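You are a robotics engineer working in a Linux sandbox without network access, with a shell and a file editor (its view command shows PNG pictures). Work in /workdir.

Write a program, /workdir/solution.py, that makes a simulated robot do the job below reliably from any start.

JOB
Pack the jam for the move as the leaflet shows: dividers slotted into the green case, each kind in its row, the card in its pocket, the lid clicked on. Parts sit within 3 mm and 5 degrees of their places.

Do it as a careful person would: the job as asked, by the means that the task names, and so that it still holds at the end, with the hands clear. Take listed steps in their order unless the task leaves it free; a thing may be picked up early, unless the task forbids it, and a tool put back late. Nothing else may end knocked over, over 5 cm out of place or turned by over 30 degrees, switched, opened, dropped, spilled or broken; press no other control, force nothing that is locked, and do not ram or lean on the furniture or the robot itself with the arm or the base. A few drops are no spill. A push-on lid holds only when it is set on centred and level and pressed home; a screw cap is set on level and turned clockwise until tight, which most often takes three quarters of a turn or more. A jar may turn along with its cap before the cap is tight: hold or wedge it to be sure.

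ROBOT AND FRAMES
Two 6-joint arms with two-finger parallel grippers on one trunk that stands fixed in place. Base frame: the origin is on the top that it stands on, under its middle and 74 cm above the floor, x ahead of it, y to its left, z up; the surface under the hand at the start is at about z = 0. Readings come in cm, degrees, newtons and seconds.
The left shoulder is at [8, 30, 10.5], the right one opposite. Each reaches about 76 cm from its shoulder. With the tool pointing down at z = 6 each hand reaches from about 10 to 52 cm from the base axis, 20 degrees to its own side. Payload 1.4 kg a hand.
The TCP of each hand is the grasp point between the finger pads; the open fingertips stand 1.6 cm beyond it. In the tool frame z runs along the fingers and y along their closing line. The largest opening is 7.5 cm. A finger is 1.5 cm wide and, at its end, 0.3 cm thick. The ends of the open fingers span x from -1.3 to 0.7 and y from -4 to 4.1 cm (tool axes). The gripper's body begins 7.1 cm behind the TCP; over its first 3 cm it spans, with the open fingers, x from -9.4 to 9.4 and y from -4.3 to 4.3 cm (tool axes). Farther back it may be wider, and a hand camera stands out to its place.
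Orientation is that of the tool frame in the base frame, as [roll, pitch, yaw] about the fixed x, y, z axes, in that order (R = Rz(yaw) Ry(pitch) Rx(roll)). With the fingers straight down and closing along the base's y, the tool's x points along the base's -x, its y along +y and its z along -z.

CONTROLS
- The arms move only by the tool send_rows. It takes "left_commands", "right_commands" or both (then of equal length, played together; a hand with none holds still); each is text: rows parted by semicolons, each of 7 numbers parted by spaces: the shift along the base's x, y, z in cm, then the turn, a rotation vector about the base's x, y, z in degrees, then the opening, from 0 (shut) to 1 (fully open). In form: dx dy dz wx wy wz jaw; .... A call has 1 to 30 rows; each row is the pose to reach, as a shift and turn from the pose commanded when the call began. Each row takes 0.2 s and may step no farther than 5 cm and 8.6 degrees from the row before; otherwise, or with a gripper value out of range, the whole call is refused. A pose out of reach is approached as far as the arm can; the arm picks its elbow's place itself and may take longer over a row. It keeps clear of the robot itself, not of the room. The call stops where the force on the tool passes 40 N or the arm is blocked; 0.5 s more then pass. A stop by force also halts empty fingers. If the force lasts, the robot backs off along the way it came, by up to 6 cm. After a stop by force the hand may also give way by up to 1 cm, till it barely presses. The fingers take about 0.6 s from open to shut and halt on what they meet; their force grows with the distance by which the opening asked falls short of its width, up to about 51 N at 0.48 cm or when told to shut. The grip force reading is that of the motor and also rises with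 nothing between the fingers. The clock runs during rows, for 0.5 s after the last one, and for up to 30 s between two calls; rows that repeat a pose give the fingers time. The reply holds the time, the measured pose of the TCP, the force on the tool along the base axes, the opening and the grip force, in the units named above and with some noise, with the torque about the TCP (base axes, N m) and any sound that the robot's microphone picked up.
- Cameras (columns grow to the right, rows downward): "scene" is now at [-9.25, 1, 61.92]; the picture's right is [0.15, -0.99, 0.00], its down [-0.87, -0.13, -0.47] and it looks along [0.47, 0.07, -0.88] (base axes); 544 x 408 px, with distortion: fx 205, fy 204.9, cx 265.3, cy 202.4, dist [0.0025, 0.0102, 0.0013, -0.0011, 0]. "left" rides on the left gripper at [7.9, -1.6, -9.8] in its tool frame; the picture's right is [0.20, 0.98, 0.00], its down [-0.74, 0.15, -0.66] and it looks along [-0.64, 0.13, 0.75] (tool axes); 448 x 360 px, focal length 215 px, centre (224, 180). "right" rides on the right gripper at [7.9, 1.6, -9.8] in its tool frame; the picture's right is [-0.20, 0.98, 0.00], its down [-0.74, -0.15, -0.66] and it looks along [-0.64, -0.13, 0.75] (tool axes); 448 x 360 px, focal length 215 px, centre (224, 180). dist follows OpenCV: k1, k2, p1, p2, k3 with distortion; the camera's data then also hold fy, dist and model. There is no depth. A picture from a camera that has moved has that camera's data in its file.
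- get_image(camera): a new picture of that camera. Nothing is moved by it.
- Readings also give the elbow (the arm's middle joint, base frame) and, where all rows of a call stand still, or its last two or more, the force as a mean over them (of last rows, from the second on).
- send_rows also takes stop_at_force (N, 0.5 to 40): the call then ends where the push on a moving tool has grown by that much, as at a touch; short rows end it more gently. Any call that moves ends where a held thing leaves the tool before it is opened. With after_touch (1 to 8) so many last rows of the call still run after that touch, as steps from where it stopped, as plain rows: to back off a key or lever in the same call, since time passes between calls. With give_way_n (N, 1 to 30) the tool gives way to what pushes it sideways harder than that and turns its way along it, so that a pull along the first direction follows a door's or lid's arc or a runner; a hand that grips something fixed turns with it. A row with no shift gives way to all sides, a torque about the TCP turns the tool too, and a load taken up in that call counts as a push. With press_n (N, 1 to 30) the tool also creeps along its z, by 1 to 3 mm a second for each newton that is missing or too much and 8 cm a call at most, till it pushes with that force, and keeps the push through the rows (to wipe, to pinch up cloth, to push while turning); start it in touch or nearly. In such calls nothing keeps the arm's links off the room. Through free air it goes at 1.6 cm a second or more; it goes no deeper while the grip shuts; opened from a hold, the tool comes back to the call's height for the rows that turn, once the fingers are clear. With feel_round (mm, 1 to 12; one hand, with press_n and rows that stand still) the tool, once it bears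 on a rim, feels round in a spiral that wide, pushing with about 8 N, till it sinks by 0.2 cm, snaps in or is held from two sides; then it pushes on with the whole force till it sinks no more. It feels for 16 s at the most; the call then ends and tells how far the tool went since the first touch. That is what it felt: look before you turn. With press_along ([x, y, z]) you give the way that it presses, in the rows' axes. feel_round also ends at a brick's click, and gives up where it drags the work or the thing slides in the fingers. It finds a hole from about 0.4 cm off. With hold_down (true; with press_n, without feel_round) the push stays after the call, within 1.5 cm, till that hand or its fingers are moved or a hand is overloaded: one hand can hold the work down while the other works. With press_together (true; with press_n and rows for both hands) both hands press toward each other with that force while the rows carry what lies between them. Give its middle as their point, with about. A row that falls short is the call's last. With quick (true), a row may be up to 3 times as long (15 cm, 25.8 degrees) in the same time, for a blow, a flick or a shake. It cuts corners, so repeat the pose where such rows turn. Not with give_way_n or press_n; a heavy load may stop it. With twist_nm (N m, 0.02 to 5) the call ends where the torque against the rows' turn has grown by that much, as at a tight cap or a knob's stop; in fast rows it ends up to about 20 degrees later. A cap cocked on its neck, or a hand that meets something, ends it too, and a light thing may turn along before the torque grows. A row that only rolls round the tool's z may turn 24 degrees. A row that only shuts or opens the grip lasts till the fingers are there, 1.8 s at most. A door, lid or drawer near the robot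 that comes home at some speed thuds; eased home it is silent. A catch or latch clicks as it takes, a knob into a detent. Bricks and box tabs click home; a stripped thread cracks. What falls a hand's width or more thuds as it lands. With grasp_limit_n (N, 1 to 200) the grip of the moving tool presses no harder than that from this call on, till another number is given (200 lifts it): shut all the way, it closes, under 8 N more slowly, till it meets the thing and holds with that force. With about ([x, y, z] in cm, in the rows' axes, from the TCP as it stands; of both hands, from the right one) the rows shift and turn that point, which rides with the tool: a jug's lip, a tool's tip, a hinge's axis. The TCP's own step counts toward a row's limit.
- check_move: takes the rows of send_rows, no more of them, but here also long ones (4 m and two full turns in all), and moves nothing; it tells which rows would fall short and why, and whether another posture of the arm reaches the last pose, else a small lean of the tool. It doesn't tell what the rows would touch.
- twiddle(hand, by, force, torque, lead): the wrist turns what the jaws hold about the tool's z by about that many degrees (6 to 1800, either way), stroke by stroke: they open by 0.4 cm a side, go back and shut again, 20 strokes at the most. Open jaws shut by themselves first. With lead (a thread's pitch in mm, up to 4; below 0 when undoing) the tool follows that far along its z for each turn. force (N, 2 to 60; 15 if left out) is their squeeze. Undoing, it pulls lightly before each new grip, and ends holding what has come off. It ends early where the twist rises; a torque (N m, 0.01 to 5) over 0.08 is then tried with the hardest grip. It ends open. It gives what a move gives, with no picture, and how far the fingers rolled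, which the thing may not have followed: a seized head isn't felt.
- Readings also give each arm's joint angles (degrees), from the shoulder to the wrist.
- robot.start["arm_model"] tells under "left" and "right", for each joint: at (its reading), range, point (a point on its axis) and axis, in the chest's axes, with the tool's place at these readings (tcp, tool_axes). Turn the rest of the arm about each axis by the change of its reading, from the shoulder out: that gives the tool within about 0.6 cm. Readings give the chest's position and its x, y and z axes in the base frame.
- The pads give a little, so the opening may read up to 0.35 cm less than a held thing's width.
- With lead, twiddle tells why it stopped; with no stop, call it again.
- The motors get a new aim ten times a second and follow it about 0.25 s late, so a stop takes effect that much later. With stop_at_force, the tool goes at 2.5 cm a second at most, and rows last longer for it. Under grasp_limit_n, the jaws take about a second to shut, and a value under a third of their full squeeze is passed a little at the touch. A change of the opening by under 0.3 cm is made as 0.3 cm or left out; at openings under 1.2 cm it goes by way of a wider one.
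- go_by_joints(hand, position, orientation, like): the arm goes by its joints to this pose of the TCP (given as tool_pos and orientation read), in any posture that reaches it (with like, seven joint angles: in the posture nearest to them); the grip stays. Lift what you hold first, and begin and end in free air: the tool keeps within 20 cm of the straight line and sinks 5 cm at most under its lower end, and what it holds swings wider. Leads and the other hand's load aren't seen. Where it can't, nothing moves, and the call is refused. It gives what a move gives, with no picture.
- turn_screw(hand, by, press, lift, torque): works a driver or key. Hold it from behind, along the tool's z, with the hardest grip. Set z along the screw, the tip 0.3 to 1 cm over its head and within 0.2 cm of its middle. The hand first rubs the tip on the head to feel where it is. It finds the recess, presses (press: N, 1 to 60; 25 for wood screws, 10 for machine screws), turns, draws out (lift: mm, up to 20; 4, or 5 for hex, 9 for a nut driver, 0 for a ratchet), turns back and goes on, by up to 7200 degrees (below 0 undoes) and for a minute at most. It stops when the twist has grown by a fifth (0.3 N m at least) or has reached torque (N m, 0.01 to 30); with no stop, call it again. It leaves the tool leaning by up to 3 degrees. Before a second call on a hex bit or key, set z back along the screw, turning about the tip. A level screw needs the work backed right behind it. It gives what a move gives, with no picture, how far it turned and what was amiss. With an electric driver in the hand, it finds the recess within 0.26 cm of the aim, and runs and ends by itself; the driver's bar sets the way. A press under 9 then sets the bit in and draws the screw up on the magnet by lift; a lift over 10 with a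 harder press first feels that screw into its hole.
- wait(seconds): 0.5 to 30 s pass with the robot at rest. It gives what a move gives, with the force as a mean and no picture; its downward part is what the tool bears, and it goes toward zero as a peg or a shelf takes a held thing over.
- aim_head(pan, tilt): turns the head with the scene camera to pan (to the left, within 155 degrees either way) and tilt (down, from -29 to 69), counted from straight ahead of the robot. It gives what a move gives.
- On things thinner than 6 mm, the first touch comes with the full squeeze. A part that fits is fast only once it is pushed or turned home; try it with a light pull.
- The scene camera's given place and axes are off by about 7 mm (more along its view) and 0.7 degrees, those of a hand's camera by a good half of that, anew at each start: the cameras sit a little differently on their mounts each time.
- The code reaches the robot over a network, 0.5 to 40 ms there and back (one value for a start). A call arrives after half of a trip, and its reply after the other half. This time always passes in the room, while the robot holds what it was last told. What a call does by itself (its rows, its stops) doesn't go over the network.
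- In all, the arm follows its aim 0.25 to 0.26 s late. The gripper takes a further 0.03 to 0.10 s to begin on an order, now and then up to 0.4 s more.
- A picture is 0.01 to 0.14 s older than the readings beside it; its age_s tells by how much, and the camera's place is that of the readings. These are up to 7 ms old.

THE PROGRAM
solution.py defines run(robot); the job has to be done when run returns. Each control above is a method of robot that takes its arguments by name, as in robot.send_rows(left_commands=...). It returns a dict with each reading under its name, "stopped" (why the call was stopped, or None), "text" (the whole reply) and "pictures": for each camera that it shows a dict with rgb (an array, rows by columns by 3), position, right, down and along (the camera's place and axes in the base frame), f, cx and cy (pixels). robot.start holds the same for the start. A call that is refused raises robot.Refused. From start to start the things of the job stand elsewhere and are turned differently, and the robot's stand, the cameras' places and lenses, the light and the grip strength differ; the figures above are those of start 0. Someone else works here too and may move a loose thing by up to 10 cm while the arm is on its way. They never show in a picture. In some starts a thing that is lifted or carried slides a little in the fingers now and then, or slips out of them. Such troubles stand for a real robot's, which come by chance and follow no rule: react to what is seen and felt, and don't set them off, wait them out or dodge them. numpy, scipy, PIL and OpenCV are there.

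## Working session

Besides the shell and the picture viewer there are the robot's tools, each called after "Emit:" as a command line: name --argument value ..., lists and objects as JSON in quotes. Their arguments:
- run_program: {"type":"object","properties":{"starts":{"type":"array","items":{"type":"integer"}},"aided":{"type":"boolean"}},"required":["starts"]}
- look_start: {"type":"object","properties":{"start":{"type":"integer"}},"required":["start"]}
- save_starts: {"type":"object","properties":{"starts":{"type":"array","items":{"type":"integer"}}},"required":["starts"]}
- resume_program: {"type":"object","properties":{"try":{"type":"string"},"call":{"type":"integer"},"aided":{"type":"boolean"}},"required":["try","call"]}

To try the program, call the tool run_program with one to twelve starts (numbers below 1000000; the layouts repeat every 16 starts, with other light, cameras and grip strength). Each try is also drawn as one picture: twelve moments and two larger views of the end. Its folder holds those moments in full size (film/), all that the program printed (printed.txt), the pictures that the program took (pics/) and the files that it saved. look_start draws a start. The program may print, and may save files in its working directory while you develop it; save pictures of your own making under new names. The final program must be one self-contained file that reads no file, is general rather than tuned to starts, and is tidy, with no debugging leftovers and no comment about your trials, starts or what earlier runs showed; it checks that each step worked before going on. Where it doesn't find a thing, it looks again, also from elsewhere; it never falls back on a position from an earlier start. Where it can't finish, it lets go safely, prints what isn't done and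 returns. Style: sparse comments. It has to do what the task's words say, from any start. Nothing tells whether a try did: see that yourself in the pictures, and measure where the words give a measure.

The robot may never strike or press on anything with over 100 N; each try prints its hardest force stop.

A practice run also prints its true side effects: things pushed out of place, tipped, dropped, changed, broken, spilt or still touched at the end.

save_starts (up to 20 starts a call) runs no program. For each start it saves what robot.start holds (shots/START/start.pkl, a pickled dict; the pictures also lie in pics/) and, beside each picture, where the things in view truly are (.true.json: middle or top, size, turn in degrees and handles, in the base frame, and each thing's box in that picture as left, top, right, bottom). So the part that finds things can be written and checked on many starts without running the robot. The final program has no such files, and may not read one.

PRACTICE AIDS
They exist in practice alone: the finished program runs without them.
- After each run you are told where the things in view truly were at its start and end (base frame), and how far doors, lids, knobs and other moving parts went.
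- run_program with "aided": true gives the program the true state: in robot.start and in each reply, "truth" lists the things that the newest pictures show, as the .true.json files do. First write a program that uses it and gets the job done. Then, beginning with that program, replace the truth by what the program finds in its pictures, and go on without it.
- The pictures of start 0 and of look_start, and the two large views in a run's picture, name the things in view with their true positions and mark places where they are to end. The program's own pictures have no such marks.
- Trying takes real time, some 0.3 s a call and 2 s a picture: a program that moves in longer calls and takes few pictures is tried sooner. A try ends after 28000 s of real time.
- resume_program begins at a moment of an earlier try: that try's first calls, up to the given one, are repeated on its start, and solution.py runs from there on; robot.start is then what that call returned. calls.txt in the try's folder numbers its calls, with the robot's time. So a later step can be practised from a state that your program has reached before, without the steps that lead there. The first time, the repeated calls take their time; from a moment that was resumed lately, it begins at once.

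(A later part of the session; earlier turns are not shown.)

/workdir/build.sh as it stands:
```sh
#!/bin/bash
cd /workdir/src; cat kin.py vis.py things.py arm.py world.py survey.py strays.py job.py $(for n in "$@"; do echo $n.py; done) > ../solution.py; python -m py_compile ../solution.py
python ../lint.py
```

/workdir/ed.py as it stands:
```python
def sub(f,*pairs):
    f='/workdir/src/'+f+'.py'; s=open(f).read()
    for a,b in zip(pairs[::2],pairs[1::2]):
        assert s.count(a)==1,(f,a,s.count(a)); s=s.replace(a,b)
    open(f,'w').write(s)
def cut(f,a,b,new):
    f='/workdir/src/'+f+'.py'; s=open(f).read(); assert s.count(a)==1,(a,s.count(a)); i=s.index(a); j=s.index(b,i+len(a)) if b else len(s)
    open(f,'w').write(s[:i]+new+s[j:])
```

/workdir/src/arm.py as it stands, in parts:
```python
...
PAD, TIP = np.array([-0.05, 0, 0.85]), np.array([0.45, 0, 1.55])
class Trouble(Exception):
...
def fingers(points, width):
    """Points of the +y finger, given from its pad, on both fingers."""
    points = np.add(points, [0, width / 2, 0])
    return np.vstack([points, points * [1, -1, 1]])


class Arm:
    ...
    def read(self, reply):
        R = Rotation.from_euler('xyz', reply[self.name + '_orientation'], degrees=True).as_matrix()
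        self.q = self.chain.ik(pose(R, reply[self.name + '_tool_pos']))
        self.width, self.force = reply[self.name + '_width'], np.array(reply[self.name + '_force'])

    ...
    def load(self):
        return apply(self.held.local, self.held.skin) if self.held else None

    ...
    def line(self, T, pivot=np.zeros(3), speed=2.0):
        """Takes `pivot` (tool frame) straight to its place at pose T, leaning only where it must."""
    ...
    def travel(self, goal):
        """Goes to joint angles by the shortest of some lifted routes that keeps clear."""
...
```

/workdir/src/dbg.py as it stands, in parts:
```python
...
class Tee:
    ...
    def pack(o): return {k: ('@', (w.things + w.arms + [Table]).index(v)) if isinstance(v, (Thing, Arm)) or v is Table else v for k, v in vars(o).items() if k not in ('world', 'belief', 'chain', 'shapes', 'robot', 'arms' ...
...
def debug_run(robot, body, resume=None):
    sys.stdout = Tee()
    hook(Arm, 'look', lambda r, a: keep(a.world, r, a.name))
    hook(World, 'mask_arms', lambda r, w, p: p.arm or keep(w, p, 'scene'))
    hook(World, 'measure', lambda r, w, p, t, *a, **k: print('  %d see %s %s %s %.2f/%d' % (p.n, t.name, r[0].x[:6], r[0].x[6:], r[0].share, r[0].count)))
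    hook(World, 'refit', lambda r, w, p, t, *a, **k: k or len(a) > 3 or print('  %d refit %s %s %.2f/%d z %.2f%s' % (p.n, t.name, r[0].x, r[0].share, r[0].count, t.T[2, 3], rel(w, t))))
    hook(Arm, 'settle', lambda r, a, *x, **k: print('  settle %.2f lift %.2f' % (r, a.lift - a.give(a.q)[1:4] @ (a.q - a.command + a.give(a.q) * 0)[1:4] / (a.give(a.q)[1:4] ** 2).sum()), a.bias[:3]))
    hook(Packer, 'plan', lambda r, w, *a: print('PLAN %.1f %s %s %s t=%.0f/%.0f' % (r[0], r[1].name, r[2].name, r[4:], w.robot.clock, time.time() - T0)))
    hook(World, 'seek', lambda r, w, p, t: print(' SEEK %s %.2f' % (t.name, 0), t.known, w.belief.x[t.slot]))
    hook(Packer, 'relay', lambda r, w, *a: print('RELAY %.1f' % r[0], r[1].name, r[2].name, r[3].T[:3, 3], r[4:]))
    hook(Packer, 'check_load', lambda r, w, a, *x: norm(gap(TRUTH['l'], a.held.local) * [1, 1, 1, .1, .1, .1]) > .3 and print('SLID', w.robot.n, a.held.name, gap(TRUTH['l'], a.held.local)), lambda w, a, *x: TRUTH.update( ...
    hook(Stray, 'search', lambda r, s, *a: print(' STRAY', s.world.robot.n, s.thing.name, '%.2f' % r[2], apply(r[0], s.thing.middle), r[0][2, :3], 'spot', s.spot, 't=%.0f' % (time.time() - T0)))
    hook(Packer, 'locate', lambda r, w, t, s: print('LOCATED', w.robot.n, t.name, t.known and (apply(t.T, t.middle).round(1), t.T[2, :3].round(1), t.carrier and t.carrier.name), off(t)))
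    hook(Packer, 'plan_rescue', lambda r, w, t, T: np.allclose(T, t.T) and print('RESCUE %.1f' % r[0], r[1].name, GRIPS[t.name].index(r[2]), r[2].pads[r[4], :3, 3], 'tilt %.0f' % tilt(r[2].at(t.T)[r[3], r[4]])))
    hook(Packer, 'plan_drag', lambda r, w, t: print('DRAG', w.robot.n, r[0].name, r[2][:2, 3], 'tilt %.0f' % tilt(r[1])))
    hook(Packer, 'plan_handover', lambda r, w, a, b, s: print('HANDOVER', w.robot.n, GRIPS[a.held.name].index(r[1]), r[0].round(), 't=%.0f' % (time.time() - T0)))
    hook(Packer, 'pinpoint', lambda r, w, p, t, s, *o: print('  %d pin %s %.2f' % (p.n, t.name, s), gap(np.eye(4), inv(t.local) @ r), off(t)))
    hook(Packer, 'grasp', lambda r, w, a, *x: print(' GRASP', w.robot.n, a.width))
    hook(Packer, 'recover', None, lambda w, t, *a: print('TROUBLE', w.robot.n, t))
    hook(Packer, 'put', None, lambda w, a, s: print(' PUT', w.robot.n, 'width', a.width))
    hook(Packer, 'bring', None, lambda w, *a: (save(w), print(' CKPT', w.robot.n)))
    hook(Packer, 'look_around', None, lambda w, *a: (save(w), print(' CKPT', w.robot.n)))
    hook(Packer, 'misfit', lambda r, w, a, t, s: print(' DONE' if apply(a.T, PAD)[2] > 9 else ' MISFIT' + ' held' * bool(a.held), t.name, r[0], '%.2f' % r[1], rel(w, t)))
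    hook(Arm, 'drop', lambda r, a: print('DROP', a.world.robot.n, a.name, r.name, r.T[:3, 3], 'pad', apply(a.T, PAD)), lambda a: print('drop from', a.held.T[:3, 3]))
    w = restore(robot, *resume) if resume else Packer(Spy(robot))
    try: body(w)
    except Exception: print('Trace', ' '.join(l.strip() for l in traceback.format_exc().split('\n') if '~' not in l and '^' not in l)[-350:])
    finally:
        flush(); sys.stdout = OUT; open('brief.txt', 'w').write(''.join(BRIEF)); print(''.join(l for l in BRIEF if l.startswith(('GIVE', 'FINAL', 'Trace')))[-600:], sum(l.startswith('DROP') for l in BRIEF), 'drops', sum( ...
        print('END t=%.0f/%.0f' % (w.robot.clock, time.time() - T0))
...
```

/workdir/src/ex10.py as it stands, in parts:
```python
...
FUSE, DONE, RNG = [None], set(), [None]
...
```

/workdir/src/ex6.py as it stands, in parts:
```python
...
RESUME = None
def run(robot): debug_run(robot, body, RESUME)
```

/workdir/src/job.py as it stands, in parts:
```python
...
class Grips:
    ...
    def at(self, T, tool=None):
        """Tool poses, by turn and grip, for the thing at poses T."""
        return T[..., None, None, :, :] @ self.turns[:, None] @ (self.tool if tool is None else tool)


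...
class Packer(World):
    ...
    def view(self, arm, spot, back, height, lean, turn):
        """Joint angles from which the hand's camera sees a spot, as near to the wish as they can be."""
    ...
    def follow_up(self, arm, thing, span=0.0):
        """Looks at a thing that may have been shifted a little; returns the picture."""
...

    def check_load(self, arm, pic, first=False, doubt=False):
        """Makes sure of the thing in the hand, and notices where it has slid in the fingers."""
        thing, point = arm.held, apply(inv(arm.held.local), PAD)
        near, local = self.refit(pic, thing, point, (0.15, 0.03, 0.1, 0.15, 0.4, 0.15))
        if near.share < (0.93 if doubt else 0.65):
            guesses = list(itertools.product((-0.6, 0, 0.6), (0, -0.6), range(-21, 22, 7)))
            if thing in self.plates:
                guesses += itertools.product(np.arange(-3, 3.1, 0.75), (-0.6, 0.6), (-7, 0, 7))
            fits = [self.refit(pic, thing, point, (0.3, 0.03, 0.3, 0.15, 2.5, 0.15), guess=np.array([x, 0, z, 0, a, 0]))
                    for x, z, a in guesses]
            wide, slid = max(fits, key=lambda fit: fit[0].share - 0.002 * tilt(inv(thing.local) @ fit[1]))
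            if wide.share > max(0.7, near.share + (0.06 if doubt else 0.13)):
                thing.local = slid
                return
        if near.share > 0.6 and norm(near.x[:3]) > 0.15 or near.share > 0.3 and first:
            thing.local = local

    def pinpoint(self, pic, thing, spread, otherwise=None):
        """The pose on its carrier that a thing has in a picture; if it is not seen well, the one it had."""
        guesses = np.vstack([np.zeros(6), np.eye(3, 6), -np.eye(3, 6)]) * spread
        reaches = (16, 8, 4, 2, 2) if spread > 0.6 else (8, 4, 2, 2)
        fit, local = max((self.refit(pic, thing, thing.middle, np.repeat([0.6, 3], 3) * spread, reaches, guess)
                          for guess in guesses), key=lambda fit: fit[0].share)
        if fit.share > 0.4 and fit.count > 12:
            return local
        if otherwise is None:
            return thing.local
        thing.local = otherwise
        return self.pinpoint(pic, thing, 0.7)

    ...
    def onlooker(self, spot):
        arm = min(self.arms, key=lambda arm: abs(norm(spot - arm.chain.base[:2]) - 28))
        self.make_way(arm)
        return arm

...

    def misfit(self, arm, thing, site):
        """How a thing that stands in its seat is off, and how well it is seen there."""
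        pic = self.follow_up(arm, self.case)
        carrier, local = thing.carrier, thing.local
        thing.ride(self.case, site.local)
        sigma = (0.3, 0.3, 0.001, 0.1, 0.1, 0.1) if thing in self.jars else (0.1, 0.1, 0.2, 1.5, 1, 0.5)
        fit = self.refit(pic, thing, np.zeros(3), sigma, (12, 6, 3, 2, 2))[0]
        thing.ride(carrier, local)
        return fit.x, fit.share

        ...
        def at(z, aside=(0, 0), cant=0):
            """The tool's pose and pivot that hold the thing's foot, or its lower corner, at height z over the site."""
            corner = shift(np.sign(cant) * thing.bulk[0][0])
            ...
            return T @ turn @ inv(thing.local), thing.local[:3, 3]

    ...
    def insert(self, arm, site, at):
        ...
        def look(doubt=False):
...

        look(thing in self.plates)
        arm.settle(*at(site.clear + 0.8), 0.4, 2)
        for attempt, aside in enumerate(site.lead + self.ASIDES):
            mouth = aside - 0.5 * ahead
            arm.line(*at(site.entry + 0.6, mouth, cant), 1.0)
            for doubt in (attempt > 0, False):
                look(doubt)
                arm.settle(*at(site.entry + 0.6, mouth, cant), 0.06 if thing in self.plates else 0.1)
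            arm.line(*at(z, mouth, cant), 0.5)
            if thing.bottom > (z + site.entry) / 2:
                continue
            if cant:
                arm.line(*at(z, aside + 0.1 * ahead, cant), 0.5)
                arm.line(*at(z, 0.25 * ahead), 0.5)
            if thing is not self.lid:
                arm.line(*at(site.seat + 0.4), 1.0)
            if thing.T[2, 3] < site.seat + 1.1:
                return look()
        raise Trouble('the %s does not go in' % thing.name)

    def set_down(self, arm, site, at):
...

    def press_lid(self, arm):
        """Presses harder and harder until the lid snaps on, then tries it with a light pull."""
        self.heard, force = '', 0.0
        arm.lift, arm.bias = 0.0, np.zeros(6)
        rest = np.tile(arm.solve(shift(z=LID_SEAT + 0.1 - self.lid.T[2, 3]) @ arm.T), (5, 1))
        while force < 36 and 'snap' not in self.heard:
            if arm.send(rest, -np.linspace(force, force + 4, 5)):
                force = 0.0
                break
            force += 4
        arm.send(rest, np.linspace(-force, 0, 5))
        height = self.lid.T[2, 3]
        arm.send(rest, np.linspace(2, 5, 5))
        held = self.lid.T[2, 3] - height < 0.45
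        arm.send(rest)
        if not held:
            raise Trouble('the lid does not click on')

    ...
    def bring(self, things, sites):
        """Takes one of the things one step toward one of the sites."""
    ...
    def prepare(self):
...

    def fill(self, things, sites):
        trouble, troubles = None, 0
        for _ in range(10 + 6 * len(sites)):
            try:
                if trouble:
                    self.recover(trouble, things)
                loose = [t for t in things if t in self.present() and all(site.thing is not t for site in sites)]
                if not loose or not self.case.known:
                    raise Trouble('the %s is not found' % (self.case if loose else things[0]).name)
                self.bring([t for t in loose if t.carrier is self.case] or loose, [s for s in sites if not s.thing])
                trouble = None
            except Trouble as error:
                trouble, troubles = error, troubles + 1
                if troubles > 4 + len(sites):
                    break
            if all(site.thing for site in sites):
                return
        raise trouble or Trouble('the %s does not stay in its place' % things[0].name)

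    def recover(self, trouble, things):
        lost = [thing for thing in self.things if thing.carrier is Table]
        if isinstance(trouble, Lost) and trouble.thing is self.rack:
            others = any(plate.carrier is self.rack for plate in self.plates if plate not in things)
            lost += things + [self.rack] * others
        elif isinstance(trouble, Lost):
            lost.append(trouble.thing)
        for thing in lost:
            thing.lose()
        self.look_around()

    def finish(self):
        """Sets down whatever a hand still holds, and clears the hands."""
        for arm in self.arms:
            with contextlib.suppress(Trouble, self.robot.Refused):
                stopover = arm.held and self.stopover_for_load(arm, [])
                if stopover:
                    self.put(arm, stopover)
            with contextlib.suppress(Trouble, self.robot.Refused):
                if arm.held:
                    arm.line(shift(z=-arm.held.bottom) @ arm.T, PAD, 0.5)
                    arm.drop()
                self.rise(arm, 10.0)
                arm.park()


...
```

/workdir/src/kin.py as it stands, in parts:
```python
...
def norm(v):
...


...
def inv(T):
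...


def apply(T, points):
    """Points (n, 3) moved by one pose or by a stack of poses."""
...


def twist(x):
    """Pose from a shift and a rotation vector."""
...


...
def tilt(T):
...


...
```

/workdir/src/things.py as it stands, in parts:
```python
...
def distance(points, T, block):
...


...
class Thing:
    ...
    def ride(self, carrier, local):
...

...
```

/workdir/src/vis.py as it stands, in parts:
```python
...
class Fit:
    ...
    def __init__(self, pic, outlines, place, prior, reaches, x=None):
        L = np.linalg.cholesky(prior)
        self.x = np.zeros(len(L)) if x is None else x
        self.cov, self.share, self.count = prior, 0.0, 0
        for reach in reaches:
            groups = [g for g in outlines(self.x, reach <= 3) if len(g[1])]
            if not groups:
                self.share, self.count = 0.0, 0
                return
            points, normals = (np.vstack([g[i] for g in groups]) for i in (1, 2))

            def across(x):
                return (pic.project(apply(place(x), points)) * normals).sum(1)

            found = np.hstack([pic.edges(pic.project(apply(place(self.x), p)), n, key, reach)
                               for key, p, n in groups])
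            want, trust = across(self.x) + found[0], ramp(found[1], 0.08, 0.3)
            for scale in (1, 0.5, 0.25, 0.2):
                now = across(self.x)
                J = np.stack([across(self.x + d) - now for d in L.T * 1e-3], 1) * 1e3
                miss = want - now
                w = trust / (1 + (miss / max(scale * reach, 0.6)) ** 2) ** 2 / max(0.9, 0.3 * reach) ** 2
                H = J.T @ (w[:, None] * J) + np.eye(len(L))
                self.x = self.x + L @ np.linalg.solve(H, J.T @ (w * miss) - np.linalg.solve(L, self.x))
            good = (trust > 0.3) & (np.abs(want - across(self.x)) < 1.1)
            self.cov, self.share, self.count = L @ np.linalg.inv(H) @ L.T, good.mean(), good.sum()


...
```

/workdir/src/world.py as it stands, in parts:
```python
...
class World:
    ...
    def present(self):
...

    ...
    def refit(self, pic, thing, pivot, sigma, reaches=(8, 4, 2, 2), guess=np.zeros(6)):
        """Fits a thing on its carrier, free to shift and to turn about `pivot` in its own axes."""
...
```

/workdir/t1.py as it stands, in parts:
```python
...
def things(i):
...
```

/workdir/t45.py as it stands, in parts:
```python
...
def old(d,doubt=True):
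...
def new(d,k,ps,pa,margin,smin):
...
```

```bash
cd /workdir && cat > t46.py <<'E'
exec(open('t45.py').read().split('for kind')[0])
kind=sys.argv[1]
for d in pickle.load(open('v/cand_%s.pkl'%kind,'rb')):
    e=new(d,.6,.02,.005,.06,.7)
    if e>.45:
        c=d['c']; tot=c[:,1]/np.maximum(c[:,0],1e-6); m=(c[:,1]-.6*(tot-c[:,1]))/np.median(tot)-.02*c[:,3]-.005*c[:,4]
        b=1+np.argmax(m[1:]); o=np.argmin(c[:,2])
        print(d['run'],d['n'],d['tag'],'bottom %.1f e0 %.2f e %.2f'%(d['bottom'],d['e0'],e),'near',c[0,:3],'best',c[b,:5],'oracle',c[o,:5])
E
python t46.py white; python t46.py card
```

```text
025_start2 70 small bottom 7.8 e0 0.49 e 0.49 near [ 0.96 65.    0.43] best [ 1.   69.    0.3   0.04  1.08] oracle [ 1.   66.    0.05  0.2   1.45]
026_start13 73 big bottom 4.9 e0 3.29 e 0.45 near [ 0.48 33.    3.3 ] best [ 1.   69.    0.45  0.51 13.49] oracle [ 0.99 68.    0.23  0.63 13.76]
026_start17 98 small bottom 7.5 e0 0.80 e 0.89 near [ 0.86 57.    0.71] best [ 0.93 78.    0.89  0.23  0.74] oracle [ 0.97 65.    0.02  0.28  4.2 ]
026_start20 101 small bottom 6.9 e0 1.12 e 1.12 near [ 1.   53.    1.05] best [ 1.   55.    1.74  0.15  2.65] oracle [ 0.96 50.    0.1   0.41  3.65]
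026_start20 101 big bottom 6.7 e0 2.21 e 2.21 near [ 1.   53.    2.18] best [ 1.   54.    1.46  0.73  1.35] oracle [ 0.95 54.    0.06  1.55  5.18]
027_start16 103 big bottom 5.8 e0 2.24 e 0.55 near [ 0.51 32.    2.3 ] best [ 1.   65.    0.55  0.82 10.01] oracle [ 1.   64.    0.05  0.91 11.03]
027_start19 73 small bottom 7.2 e0 0.78 e 0.78 near [ 1.   56.    0.69] best [ 1.   64.    0.21  0.51  0.49] oracle [ 1.   64.    0.21  0.51  0.49]
027_start21 102 small bottom 4.6 e0 1.14 e 0.51 near [ 0.9  61.    1.09] best [ 1.   67.    0.51  0.07  3.41] oracle [ 1.   66.    0.11  0.33  3.92]
027_start22 105 small bottom 7.2 e0 0.85 e 0.85 near [ 0.96 54.    0.83] best [ 0.99 67.    0.34  0.25  4.35] oracle [ 0.98 65.    0.1   0.11  4.57]
027_start22 105 big bottom 7.8 e0 2.83 e 0.57 near [ 0.91 53.    2.82] best [ 0.93 67.    0.57  2.31  1.31] oracle [ 0.98 65.    0.11  2.9   2.36]
027_start23 73 small bottom 5.1 e0 1.11 e 1.23 near [ 0.86 57.    1.12] best [ 0.95 81.    1.23  0.62  9.72] oracle [ 0.98 65.    0.1   0.03  5.55]
027_start23 73 big bottom 4.7 e0 2.23 e 0.62 near [ 0.33 15.    2.21] best [ 0.97 68.    0.62  2.25  5.92] oracle [ 0.98 65.    0.19  1.97  8.94]
026_start14 202 small bottom 3.1 e0 0.93 e 0.48 near [ 0.75 49.    0.79] best [ 0.86 56.    0.48  0.11  3.13] oracle [ 0.85 53.    0.01  0.59  2.69]
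026_start20 192 still bottom 3.7 e0 0.00 e 0.49 near [ 0.84 51.    0.02] best [ 0.86 56.    0.49  0.66  2.78] oracle [ 0.84 51.    0.02  0.02  0.07]
027_start18 180 small bottom 8.4 e0 0.85 e 0.53 near [ 0.78 49.    0.53] best [ 0.72 46.    0.3   0.79  1.15] oracle [ 0.69 45.    0.05  0.5   2.51]
028_start22 112 big bottom 4.3 e0 1.40 e 0.59 near [ 0.51 26.    1.39] best [ 0.77 44.    0.59  1.07  5.53] oracle [ 0.77 44.    0.58  1.09  5.68]
028_start22 207 small bottom 8.0 e0 0.47 e 0.68 near [ 0.76 45.    0.41] best [ 0.93 53.    0.68  0.3   2.9 ] oracle [ 0.82 50.    0.11  0.41  2.21]
028_start22 207 big bottom 6.6 e0 1.36 e 0.46 near [ 0.51 35.    1.35] best [ 0.84 53.    0.46  0.47  5.48] oracle [ 0.82 50.    0.05  0.75  6.68]
028_start22 332 big bottom 6.8 e0 1.54 e 0.65 near [ 0.56 33.    1.44] best [ 0.87 53.    0.65  0.17  8.79] oracle [ 0.8  47.    0.06  0.59  7.37]
028_start24 106 big bottom 8.0 e0 4.51 e 4.51 near [ 0.42 23.    4.44] best [ 0.65 46.    0.65  3.65  8.75] oracle [ 0.65 46.    0.65  3.65  8.75]
029_start20 71 big bottom 6.3 e0 4.52 e 4.52 near [ 0.33 16.    4.51] best [ 0.69 35.    1.67  0.62 21.77] oracle [ 0.5  29.    0.62  0.83 22.94]
029_start25 254 big bottom 7.6 e0 0.84 e 0.47 near [ 0.55 35.    0.8 ] best [ 0.84 54.    0.47  0.18  8.61] oracle [ 0.84 53.    0.12  0.34  9.27]
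```

```bash
cd /workdir && sleep 330; cat v/t44.log; grep -h "SLID" runs/02[5-7]*/brief.txt | head -60
```

```text
blue 72 191.11342525482178
jar 76 126.54211091995239
SLID 1139 blue divider [ 0.08 -0.05 -0.39 -0.08  0.26  0.01]
SLID 256 blue divider [-0.47 -0.    0.06  0.01  0.39  0.  ]
SLID 350 card [ 0.3  -0.02 -0.57 -0.03  1.16 -0.05]
SLID 208 white divider [-0.99 -0.03 -0.11 -0.04  0.05 -0.05]
SLID 359 card [-0.23  0.02  1.02  0.03 -2.27  0.03]
SLID 361 card [ 0.17 -0.04 -1.05  0.06  1.55 -0.03]
SLID 122 white divider [-0.25 -0.02  0.27 -0.14 -0.29 -0.1 ]
SLID 189 white divider [ 0.22 -0.02 -1.47 -0.12  1.37 -0.08]
SLID 217 blue divider [ 2.99  0.01 -0.13  0.02 -0.22 -0.02]
SLID 568 blue divider [ 0.19 -0.04 -1.36 -0.05  0.17 -0.1 ]
SLID 413 peach jar [ 0.22  0.    0.58  0.03  0.4  -0.01]
SLID 571 fig jar [-0.17 -0.02 -0.27 -0.01 -0.22  0.  ]
SLID 280 cherry jar [ 0.13 -0.02 -0.28 -0.01 -0.45  0.  ]
SLID 310 cherry jar [-0.58  0.    0.    0.01  0.19 -0.  ]
```

```bash
cd /workdir && sleep 20; cat v/t44.log; cat > t47.py <<'E'
exec(open('t45.py').read().split('for kind')[0])
for kind in 'card white blue jar lid'.split():
    D=pickle.load(open('v/cand_%s.pkl'%kind,'rb'))
    def ev(f):
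        return np.array([np.mean([f(d)>.45 for d in D if d['tag']==t]) for t in ('still','small','big') if any(d['tag']==t for d in D)])
    print(kind,len(D),'old',ev(old),'old nodoubt',ev(lambda d:old(d,False)),'oracle',ev(lambda d:d['c'][:,2].min()))
    for p in [(.7,.02,.01,.06,.65),(.7,.02,.005,.08,.65),(.7,.02,.005,.12,.65),(.5,.02,.005,.1,.65),(1,.02,.005,.1,.65),(1,.02,.005,.15,.65),(1,.02,.005,.25,.65)]:
        print('   ',p,ev(lambda d:new(d,*p)))
E
python t47.py
```

```text
blue 72 191.11342525482178
jar 76 126.54211091995239
lid 22 32.92953848838806
card 168 old [0.04 0.12 0.21] old nodoubt [0.   0.36 0.32] oracle [0.   0.   0.05]
    (0.7, 0.02, 0.01, 0.06, 0.65) [0.   0.04 0.11]
    (0.7, 0.02, 0.005, 0.08, 0.65) [0.   0.07 0.11]
    (0.7, 0.02, 0.005, 0.12, 0.65) [0.   0.07 0.11]
    (0.5, 0.02, 0.005, 0.1, 0.65) [0.   0.07 0.11]
    (1, 0.02, 0.005, 0.1, 0.65) [0.   0.07 0.11]
    (1, 0.02, 0.005, 0.15, 0.65) [0.   0.07 0.11]
    (1, 0.02, 0.005, 0.25, 0.65) [0.   0.09 0.12]
white 66 old [0.   0.27 0.23] old nodoubt [0.   0.82 0.68] oracle [0. 0. 0.]
    (0.7, 0.02, 0.01, 0.06, 0.65) [0.   0.32 0.23]
    (0.7, 0.02, 0.005, 0.08, 0.65) [0.   0.32 0.23]
    (0.7, 0.02, 0.005, 0.12, 0.65) [0.   0.36 0.23]
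    (0.5, 0.02, 0.005, 0.1, 0.65) [0.   0.36 0.23]
    (1, 0.02, 0.005, 0.1, 0.65) [0.   0.36 0.18]
    (1, 0.02, 0.005, 0.15, 0.65) [0.   0.36 0.18]
    (1, 0.02, 0.005, 0.25, 0.65) [0.   0.5  0.23]
blue 72 old [0.   0.33 0.12] old nodoubt [0.   0.75 0.62] oracle [0. 0. 0.]
    (0.7, 0.02, 0.01, 0.06, 0.65) [0.04 0.29 0.21]
    (0.7, 0.02, 0.005, 0.08, 0.65) [0.04 0.33 0.21]
    (0.7, 0.02, 0.005, 0.12, 0.65) [0.   0.33 0.21]
    (0.5, 0.02, 0.005, 0.1, 0.65) [0.   0.33 0.21]
    (1, 0.02, 0.005, 0.1, 0.65) [0.04 0.33 0.17]
    (1, 0.02, 0.005, 0.15, 0.65) [0.   0.33 0.17]
    (1, 0.02, 0.005, 0.25, 0.65) [0.   0.42 0.17]
jar 76 old [0.08 0.05] old nodoubt [0.   0.21] oracle [0. 0.]
    (0.7, 0.02, 0.01, 0.06, 0.65) [0.08 0.05]
    (0.7, 0.02, 0.005, 0.08, 0.65) [0.08 0.05]
    (0.7, 0.02, 0.005, 0.12, 0.65) [0.05 0.05]
    (0.5, 0.02, 0.005, 0.1, 0.65) [0.05 0.05]
    (1, 0.02, 0.005, 0.1, 0.65) [0.08 0.05]
    (1, 0.02, 0.005, 0.15, 0.65) [0.05 0.05]
    (1, 0.02, 0.005, 0.25, 0.65) [0.   0.11]
lid 22 old [0.   0.18] old nodoubt [0.   0.18] oracle [0. 0.]
    (0.7, 0.02, 0.01, 0.06, 0.65) [0. 0.]
    (0.7, 0.02, 0.005, 0.08, 0.65) [0. 0.]
    (0.7, 0.02, 0.005, 0.12, 0.65) [0. 0.]
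    (0.5, 0.02, 0.005, 0.1, 0.65) [0. 0.]
    (1, 0.02, 0.005, 0.1, 0.65) [0. 0.]
    (1, 0.02, 0.005, 0.15, 0.65) [0. 0.]
    (1, 0.02, 0.005, 0.25, 0.65) [0.   0.09]
```

```bash
cd /workdir && python - <<'E'
from ed import *
cut('job','''    def check_load(self, arm, pic, first=False, doubt=False):''','''    def pinpoint(''','''    def check_load(self, arm, pic, first=False, doubt=False):
        """Makes sure of the thing in the hand, and notices where it has slid in the fingers."""
        thing, point = arm.held, apply(inv(arm.held.local), PAD)
        near, local = self.refit(pic, thing, point, (0.15, 0.03, 0.1, 0.15, 0.4, 0.15))
        if near.share < (0.93 if doubt else 0.65):
            guesses = list(itertools.product((-0.6, 0, 0.6), (0, -0.6), range(-21, 22, 7)))
            if thing in self.plates:
                guesses += itertools.product(np.arange(-3, 3.1, 0.75), (-0.6, 0.6), (-7, 0, 7))
            fits = [self.refit(pic, thing, point, (0.3, 0.03, 0.3, 0.15, 2.5, 0.15), guess=np.array([x, 0, z, 0, a, 0]))
                    for x, z, a in guesses]
            scale = max(np.median([fit.sought for fit, _ in fits]), 10)

            def merit(fit, slid):
                pad = apply(inv(slid), PAD)
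                if min(distance(pad, np.eye(4), block) for block in thing.bulk) > 0.4:
                    return -np.inf
                slip = 0.02 * norm(pad - point) + 0.008 * tilt(inv(thing.local) @ slid)
                return (1.7 * fit.count - 0.7 * fit.sought) / scale - slip

            wide, slid = max(fits, key=lambda fit: merit(*fit))
            if wide.share > 0.65 and merit(wide, slid) > merit(near, local) + (0.12 if doubt else 0.2):
                thing.local = slid
                return
        if near.share > 0.6 and norm(near.x[:3]) > 0.15 or near.share > 0.3 and first:
            thing.local = local

''')
sub('vis','''        self.cov, self.share, self.count = prior, 0.0, 0
''','''        self.cov, self.share, self.count, self.sought = prior, 0.0, 0, 0
''','''            self.cov, self.share, self.count = L @ np.linalg.inv(H) @ L.T, good.mean(), good.sum()
''','''            self.cov = L @ np.linalg.inv(H) @ L.T
            self.share, self.count, self.sought = good.mean(), good.sum(), len(good)
''')
sub('job','''            arm.line(*at(z, mouth, cant), 0.5)
            if thing.bottom >''','''            if arm.line(*at(z, mouth, cant), 0.5):
                break
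            if thing.bottom >''','''                return look()
        raise Trouble('the %s does not go in' % thing.name)''','''                return look()
        thing.ready = False
        raise Trouble('the %s does not go in' % thing.name)''')
E
cat t40.py; python t40.py runs/027_* 2>&1 | tail -40
```

```text
# when do seated jars / the card move relative to the case?
from dev import *
g=load('kin','vis','things','arm','world','survey','strays','job','dbg'); globals().update(g)
sys.stdout=sys.__stdout__
for run in sys.argv[1:]:
    L=logs(run); last={}; lc=None
    print('==',run)
    for l in L:
        tr=l['truth'] or []
        c=[t for t in tr if t['name']=='jam case']
        if not c: continue
        C=truth_pose(c[0]); cc=np.r_[c[0]['centre'][:2],c[0]['yaw']]
        if lc is not None and (norm(cc[:2]-lc[:2])>0.05 or abs(wrap(cc[2]-lc[2]))>0.1): print(l['n'],'case',cc)
        lc=cc
        for t in tr:
            if 'jar' in t['name'] or 'card' in t['name']:
                p=apply(inv(C),t['centre'])
                if abs(p[2]-3.8)<0.15 and abs(p[0])<9 and abs(p[1])<11:
                    k=(t['name'][:5],round(p[0]/5.9)); v=np.r_[t['centre'][:2],t['tilt']]
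                    if k not in last or np.abs(v-last[k]).max()>0.05: print(l['n'],k,p[:2],t['tilt'], v[:2])
                    last[k]=v
== runs/027_start16
== runs/027_start18
== runs/027_start19
== runs/027_start21
== runs/027_start22
== runs/027_start23
== runs/027_start24
== runs/027_start25
```

```bash
cd /workdir && python t40.py 027_start16 027_start18 027_start19 027_start21 2>&1 | cut -c1-60 | head -120; grep -h FINAL runs/027*/brief.txt
```

```text
== 027_start16
204 ('fragi', 0) [  0.1 -10.2] 3 [17.5 15. ]
230 ('cherr', 0) [-0.1  5.9] 0 [33.6 15.2]
234 ('cherr', 0) [0.2 5.8] 0 [33.5 14.9]
239 ('cherr', 0) [0.  5.9] 1 [33.6 15.1]
241 ('cherr', 0) [0.  5.9] 0 [33.6 15.1]
299 ('cherr', 1) [5.8 5.8] 0 [33.5  9.3]
304 ('cherr', 1) [6.  6.2] 0 [33.9  9.1]
312 ('cherr', 1) [5.8 5.8] 0 [33.5  9.3]
316 ('cherr', 1) [5.9 5.9] 0 [33.6  9.2]
345 ('cherr', -1) [-5.8  5.9] 1 [33.6 20.9]
347 ('cherr', -1) [-5.8  5.9] 0 [33.6 20.9]
373 ('peach', 0) [ 0. -0.] 0 [27.7 15.1]
401 ('peach', 1) [5.9 0.2] 1 [27.9  9.2]
403 ('peach', 1) [5.8 0.2] 0 [27.9  9.3]
408 ('peach', 1) [5.8 0.1] 0 [27.8  9.3]
438 ('peach', -1) [-5.8 -0. ] 1 [27.7 20.9]
440 ('peach', -1) [-5.9  0.1] 0 [27.8 21. ]
465 ('fig j', 0) [ 0.  -5.9] 1 [21.8 15.1]
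467 ('fig j', 0) [ 0.  -5.9] 0 [21.8 15.1]
495 ('fig j', 1) [ 5.9 -6. ] 0 [21.7  9.2]
523 ('fig j', -1) [-6.  -6.1] 0 [21.6 21.1]
528 ('fig j', -1) [-5.8 -6. ] 1 [21.7 20.9]
530 ('fig j', -1) [-5.8 -6. ] 0 [21.7 20.9]
== 027_start18
201 ('fragi', 0) [  0.13 -10.28] 1 [ 39.8 -26.1]
226 ('fragi', 0) [  0.1  -10.37] 0 [ 39.8 -26.2]
226 ('cherr', -1) [-6.03  5.72] 0 [ 30.2 -11.9]
230 ('fragi', 0) [  0.13 -10.28] 0 [ 39.8 -26.1]
230 ('cherr', -1) [-5.91  5.79] 0 [ 30.3 -11.8]
232 ('cherr', -1) [-6.01  5.82] 0 [ 30.2 -11.8]
258 ('cherr', 0) [-0.31  5.63] 1 [ 35.8 -10.7]
262 ('cherr', 0) [0.05 5.85] 1 [ 36.1 -10.4]
264 ('cherr', 0) [-0.04  5.88] 0 [ 36.  -10.4]
293 ('cherr', 1) [5.68 5.79] 1 [41.6 -9.2]
297 case [ 37.6 -16.7  13. ]
297 ('cherr', 1) [5.75 6.08] 1 [41.7 -8.9]
297 ('cherr', -1) [-6.09  5.94] 0 [ 30.2 -11.7]
301 ('cherr', 1) [6.   5.82] 1 [42.  -9.1]
301 ('cherr', -1) [-5.99  5.91] 0 [ 30.3 -11.7]
305 ('cherr', 1) [5.85 6.06] 1 [41.8 -8.9]
307 ('cherr', 1) [5.77 6.18] 0 [41.7 -8.8]
313 ('cherr', 1) [5.82 5.96] 1 [41.8 -9. ]
315 ('cherr', 1) [5.82 5.96] 0 [41.8 -9. ]
321 ('cherr', 1) [5.7  5.88] 0 [41.7 -9.1]
326 ('cherr', 1) [5.82 5.96] 0 [41.8 -9. ]
356 ('peach', -1) [-6.05 -0.13] 0 [ 31.6 -17.6]
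361 ('peach', -1) [-5.95 -0.15] 1 [ 31.7 -17.6]
363 ('peach', -1) [-6.05 -0.13] 0 [ 31.6 -17.6]
390 ('peach', 0) [-0.28 -0.02] 1 [ 37.2 -16.2]
394 ('peach', 0) [0.06 0.1 ] 1 [ 37.5 -16. ]
398 ('peach', 0) [0.04 0.01] 1 [ 37.5 -16.1]
400 ('peach', 0) [0.04 0.01] 0 [ 37.5 -16.1]
458 ('peach', 1) [ 5.88 -0.01] 1 [ 43.2 -14.8]
460 ('peach', 1) [ 5.98 -0.03] 0 [ 43.3 -14.8]
486 ('fig j', 0) [-0.   -5.94] 1 [ 38.8 -21.9]
488 ('fig j', 0) [ 0.02 -5.84] 0 [ 38.8 -21.8]
493 ('fig j', 0) [ 0.19 -5.98] 0 [ 39.  -21.9]
524 ('fig j', 1) [ 5.87 -5.85] 1 [ 44.5 -20.5]
526 ('fig j', 1) [ 5.89 -5.76] 0 [ 44.5 -20.4]
532 ('fig j', 1) [ 5.65 -5.91] 0 [ 44.3 -20.6]
537 ('peach', -1) [-5.95 -0.15] 0 [ 31.7 -17.6]
537 ('fig j', 1) [ 5.75 -5.93] 0 [ 44.4 -20.6]
541 ('fig j', 1) [ 5.87 -5.85] 0 [ 44.5 -20.5]
596 ('fig j', -1) [-6.14 -5.85] 1 [ 32.8 -23.2]
601 ('fig j', -1) [-5.87 -6.02] 0 [ 33.1 -23.3]
== 027_start19
209 ('fragi', 0) [ -0.03 -10.1 ] 3 [44.9 -3.6]
236 ('cherr', 1) [6.09 6.01] 0 [28.9  2.8]
241 ('cherr', 1) [5.99 6.01] 0 [28.9  2.7]
270 ('cherr', 0) [0.08 6.  ] 0 [28.8 -3.2]
275 ('cherr', 0) [-0.11  5.9 ] 0 [28.9 -3.4]
305 ('cherr', -1) [-5.72  6.1 ] 0 [28.6 -9. ]
308 ('cherr', -1) [-5.61  5.8 ] 0 [28.9 -8.9]
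312 ('cherr', -1) [-6.12  6.19] 0 [28.5 -9.4]
317 ('cherr', -1) [-5.91  5.9 ] 0 [28.8 -9.2]
319 ('cherr', -1) [-6.01  5.9 ] 0 [28.8 -9.3]
348 ('peach', 1) [6.09 0.11] 0 [34.8  2.7]
353 ('peach', 1) [5.99 0.1 ] 0 [34.8  2.6]
358 ('peach', 1) [5.79 0.  ] 0 [34.9  2.4]
361 ('peach', 1) [ 5.99 -0.1 ] 0 [35.   2.6]
393 ('peach', 0) [0.09 0.1 ] 0 [34.7 -3.3]
397 ('peach', 0) [-0.01 -0.  ] 0 [34.8 -3.4]
426 ('peach', -1) [-5.81  0.2 ] 0 [34.5 -9.2]
431 ('peach', -1) [-5.91  0.2 ] 1 [34.5 -9.3]
436 ('peach', -1) [-5.81 -0.1 ] 0 [34.8 -9.2]
440 ('peach', -1) [-5.91 -0.1 ] 0 [34.8 -9.3]
471 ('fig j', -1) [-6.01 -5.71] 1 [40.4 -9.5]
476 ('fig j', -1) [-5.91 -5.9 ] 1 [40.6 -9.4]
478 ('fig j', -1) [-6.01 -5.91] 0 [40.6 -9.5]
509 ('fig j', 1) [ 6.09 -5.79] 0 [40.7  2.6]
514 ('fig j', 1) [ 5.89 -5.9 ] 0 [40.8  2.4]
557 ('fig j', 0) [ 0.29 -5.8 ] 0 [40.6 -3.2]
562 ('fig j', 0) [-0.01 -5.9 ] 0 [40.7 -3.5]
== 027_start21
196 ('fragi', 0) [ -0.08 -10.25] 0 [ 15.3 -19. ]
220 ('cherr', -1) [-5.84  6.03] 1 [29.  -8.5]
227 ('cherr', -1) [-5.84  6.03] 0 [29.  -8.5]
259 ('cherr', 1) [5.93 5.67] 1 [ 32.3 -19.8]
263 ('cherr', 1) [5.74 5.74] 1 [ 32.3 -19.6]
265 ('cherr', 1) [5.74 5.74] 0 [ 32.3 -19.6]
270 ('cherr', 1) [5.93 5.67] 0 [ 32.3 -19.8]
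274 ('cherr', 1) [5.8  5.93] 0 [ 32.5 -19.6]
308 ('cherr', 1) [5.9 5.9] 0 [ 32.5 -19.7]
308 ('cherr', 0) [-0.24  5.79] 0 [ 30.5 -13.9]
312 ('cherr', 0) [0.01 5.91] 0 [ 30.7 -14.1]
343 ('peach', 0) [-0.1   0.06] 0 [ 25.1 -15.8]
374 ('peach', -1) [-6.14  0.24] 0 [ 23.4 -10. ]
378 ('peach', -1) [-6.08  0.11] 0 [ 23.3 -10.1]
441 ('peach', 1) [5.78 0.04] 0 [ 26.9 -21.4]
470 ('fig j', 0) [-0.05 -5.94] 0 [ 19.4 -17.7]
472 ('fig j', 0) [-0.15 -5.91] 0 [ 19.4 -17.6]
499 ('fig j', -1) [-6.  -5.8] 0 [ 17.7 -12. ]
572 ('fig j', 1) [ 5.86 -5.87] 0 [ 21.3 -23.3]
585 ('fig j', 1) [ 5.96 -6.22] 0 [ 21.  -23.5]
591 ('fig j', 1) [ 5.77 -6.15] 1 [ 21.  -23.3]
596 ('cherr', 1) [5.8  5.93] 0 [ 32.5 -19.6]
596 ('fig j', 1) [ 5.7  -6.03] 1 [ 21.1 -23.2]
598 ('fig j', 1) [ 5.7  -6.03] 0 [ 21.1 -23.2]
635 case [ 24.5 -16.  -72. ]
FINAL  w5 b11 w5 b11 f14/3 cj10 cj0 cj0 pj0 pj10 pj14 fj14 fj0 fj10 c0
FINAL  w6 b8 w3 b2 f5 cj10 cj9 cj14 pj4 pj9 pj16 fj21 fj12 fj6 c7
FINAL  w6 b7 w6 b6 f20/3 cj11 cj11 cj14 pj13 pj10 pj1 fj1 fj11 fj1 c1
FINAL  w10 b3 w10 b10 f3 cj19 cj1 cj11 pj3 pj3 pj12 fj19 fj7 fj7 c9
FINAL  w8 b8 w8 b6 f3 cj11 cj10 cj15 pj9 pj9 pj10 fj1 fj13 fj14 c1
FINAL  w6 b3 w5 b11 f10 cj3 cj10 cj17 pj2 pj2 pj13 fj13 fj1 fj8 c2
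FINAL  w5 b5 w5 b5 f20/4 cj0 cj10 cj10 pj10 pj10 pj14 fj14 fj14 fj32 c0
FINAL  w8 b8 w8 b8 f13 cj11 cj1 cj14 pj15 pj11 pj1 fj11 fj21 fj11 c1
```

```bash
cd /workdir && python - <<'E'
from ed import *
sub('job','''    def misfit(self, arm, thing, site):
        """How a thing that stands in its seat is off, and how well it is seen there."""
        pic = self.follow_up(arm, self.case)
''','''    def misfit(self, arm, thing, site, pic=None):
        """How a thing that stands in its seat is off, and how well it is seen there."""
        pic = pic or self.follow_up(arm, self.case)
''','''    def press_lid(self, arm):''','''    def review(self, sites):
        """Looks over the packed jars from several sides, and reopens the site of any that has been nudged."""
        offs = {site: [] for site in sites if site.thing in self.jars}
        for wish in self.VIEWS:
            with contextlib.suppress(Trouble):
                arm = self.onlooker(self.case.xy)
                arm.travel(self.view(arm, self.case.xy, *wish))
                pic = self.follow_up(arm, self.case)
                for site in offs:
                    off, share = self.misfit(arm, site.thing, site, pic)
                    offs[site] += [off] * bool(share > 0.6)
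        for site in offs:
            off = np.median(offs[site] or [np.zeros(6)], 0)
            if norm(off[:2]) > 0.23:
                site.thing.ride(self.case, site.local @ twist(off))
                site.thing = None

    def press_lid(self, arm):''')
cut('job','def run(robot):',None,'''def run(robot):
    packer = Packer(robot)
    steps = list(packer.steps())
    try:
        packer.pack(steps)
    except (Trouble, robot.Refused) as trouble:
        missing = [things[0].name for things, sites in steps for site in sites if not site.thing]
        print('Stopped: %s. Not in place: %s.' % (trouble, ', '.join(missing)))
    finally:
        packer.finish()
''')
sub('job','''    def finish(self):''','''    def pack(self, steps):
        self.prepare()
        for step in steps[:-1]:
            self.fill(*step)
        self.review([site for _, sites in steps for site in sites])
        for step in steps:
            self.fill(*step)

    def finish(self):''','''        for _ in range(10 + 6 * len(sites)):
            try:''','''        for _ in range(10 + 6 * len(sites)):
            if all(site.thing for site in sites):
                return
            try:''','''                    break
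            if all(site.thing for site in sites):
                return
        raise trouble''','''                    break
        raise trouble''')
sub('dbg','''lambda r, w, a, t, s: print(' DONE' if''','''lambda r, w, a, t, s, p=None: print(' REVIEW %d' % p.n if p else ' DONE' if''')
E
cat src/ex6.py src/ex10.py src/ex11.py
```

```text
def body(w):
    hook(World, 'survey', report)
    steps = list(w.steps())
    try:
        if RESUME:
            for things, sites in steps:
                for site in sites: site.thing = next((t for t in things if t.carrier is w.case and norm(t.T[:2, 3] - site.T[:2, 3]) < 1 and abs(wrap(heading(t.T) - heading(site.T))) < 45), None)
            steps = [s for s in steps if not all(site.thing for site in s[1])]
        else: w.prepare()
        for s in steps: w.fill(*s)
    except (Trouble, w.robot.Refused) as e: print('GIVE UP', e)
    finally:
        w.finish(); w.scene_pictures(); final(w)
RESUME = None
def run(robot): debug_run(robot, body, RESUME)
# fake drops: each thing named in CHANCE falls once, some rows after its first grasp
FUSE, DONE, RNG = [None], set(), [None]
def light(r, w, arm, thing, *a):
    RNG[0] = RNG[0] or np.random.default_rng(int(abs(w.robot.start['left_force'][0] * 1e3 + w.robot.start['right_tool_pos'][2] * 1e4)) + SEED)
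    FUSE[0] = None
    if id(thing) not in DONE and thing.name in CHANCE:
        DONE.add(id(thing))
        if RNG[0].random() < CHANCE[thing.name]: FUSE[0] = int(RNG[0].uniform(3, 9) if RNG[0].random() < ROWS[0] else RNG[0].uniform(9, ROWS[1]))
hook(Packer, 'grasp', light)
plain_send = Arm.send
def send(a, path, lift=None):
    k = FUSE[0]
    if k is None or not a.held or lift is not None: return plain_send(a, path, lift)
    if k >= len(path):
        FUSE[0] -= len(path); return plain_send(a, path)
    FUSE[0] = None
    if k > 16: plain_send(a, path[:k - 16]); path, k = path[k - 16:], 16
    rest, path, held, jaw = path[k + 3:], path[:k + 3], a.held, (a.held_width + 1.2) / 7.5
    a.jaw, a.held = np.where(np.arange(len(path)) < k, 0, jaw), None
    plain_send(a, path); a.open_to(jaw * 7.5); a.open_to(0); a.held = held
    if a.width > 0.1: print('FAKE slid', a.world.robot.n); return plain_send(a, rest) if len(rest) else None
    raise Lost(a.drop(), 'FAKE fell')
Arm.send = send
def body(w):
    steps = [s for s in w.steps() if s[0][0].name not in SKIP]
    try:
        w.prepare()
        for s in steps:
            try: w.fill(*s)
            except Trouble as e:
                print('GIVE UP', e); w.finish()
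                for t in s[0]:
                    if t.carrier is Table or not t.known: t.known = t.seen = False; t.carrier = None
    except (Trouble, w.robot.Refused) as e: print('GIVE UP', e)
    finally:
        w.finish(); w.scene_pictures(); final(w)
PLATES = ['white divider', 'blue divider', 'card']
CHANCE, ROWS, SEED, SKIP = {**dict.fromkeys(KINDS, 0.4), 'lid': 0.7}, (0.5, 24), 2, []
```

```bash
cd /workdir && python - <<'E'
from ed import *
cut('job','    def fill(self, things, sites):','    def recover(','''    def fill(self, things, sites):
        trouble, troubles = None, 0
        for _ in range(10 + 6 * len(sites)):
            free = [site for site in sites if not site.thing]
            if not free or troubles > 4 + len(sites):
                break
            try:
                if trouble:
                    self.recover(trouble, things)
                loose = [t for t in things if t in self.present() and all(site.thing is not t for site in sites)]
                if not loose or not self.case.known:
                    raise Trouble('the %s is not found' % (self.case if loose else things[0]).name)
                self.bring([t for t in loose if t.carrier is self.case] or loose, free)
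                trouble = None
            except Trouble as error:
                trouble, troubles = error, troubles + 1
        if not all(site.thing for site in sites):
            raise trouble or Trouble('the %s does not stay in its place' % things[0].name)

''')
sub('ex6','''            steps = [s for s in steps if not all(site.thing for site in s[1])]
        else: w.prepare()
        for s in steps: w.fill(*s)
''','''            w.prepare = lambda: None
        w.pack(steps)
''')
E
./build.sh dbg ex6
```

```text
ATTR? w sum 288
```

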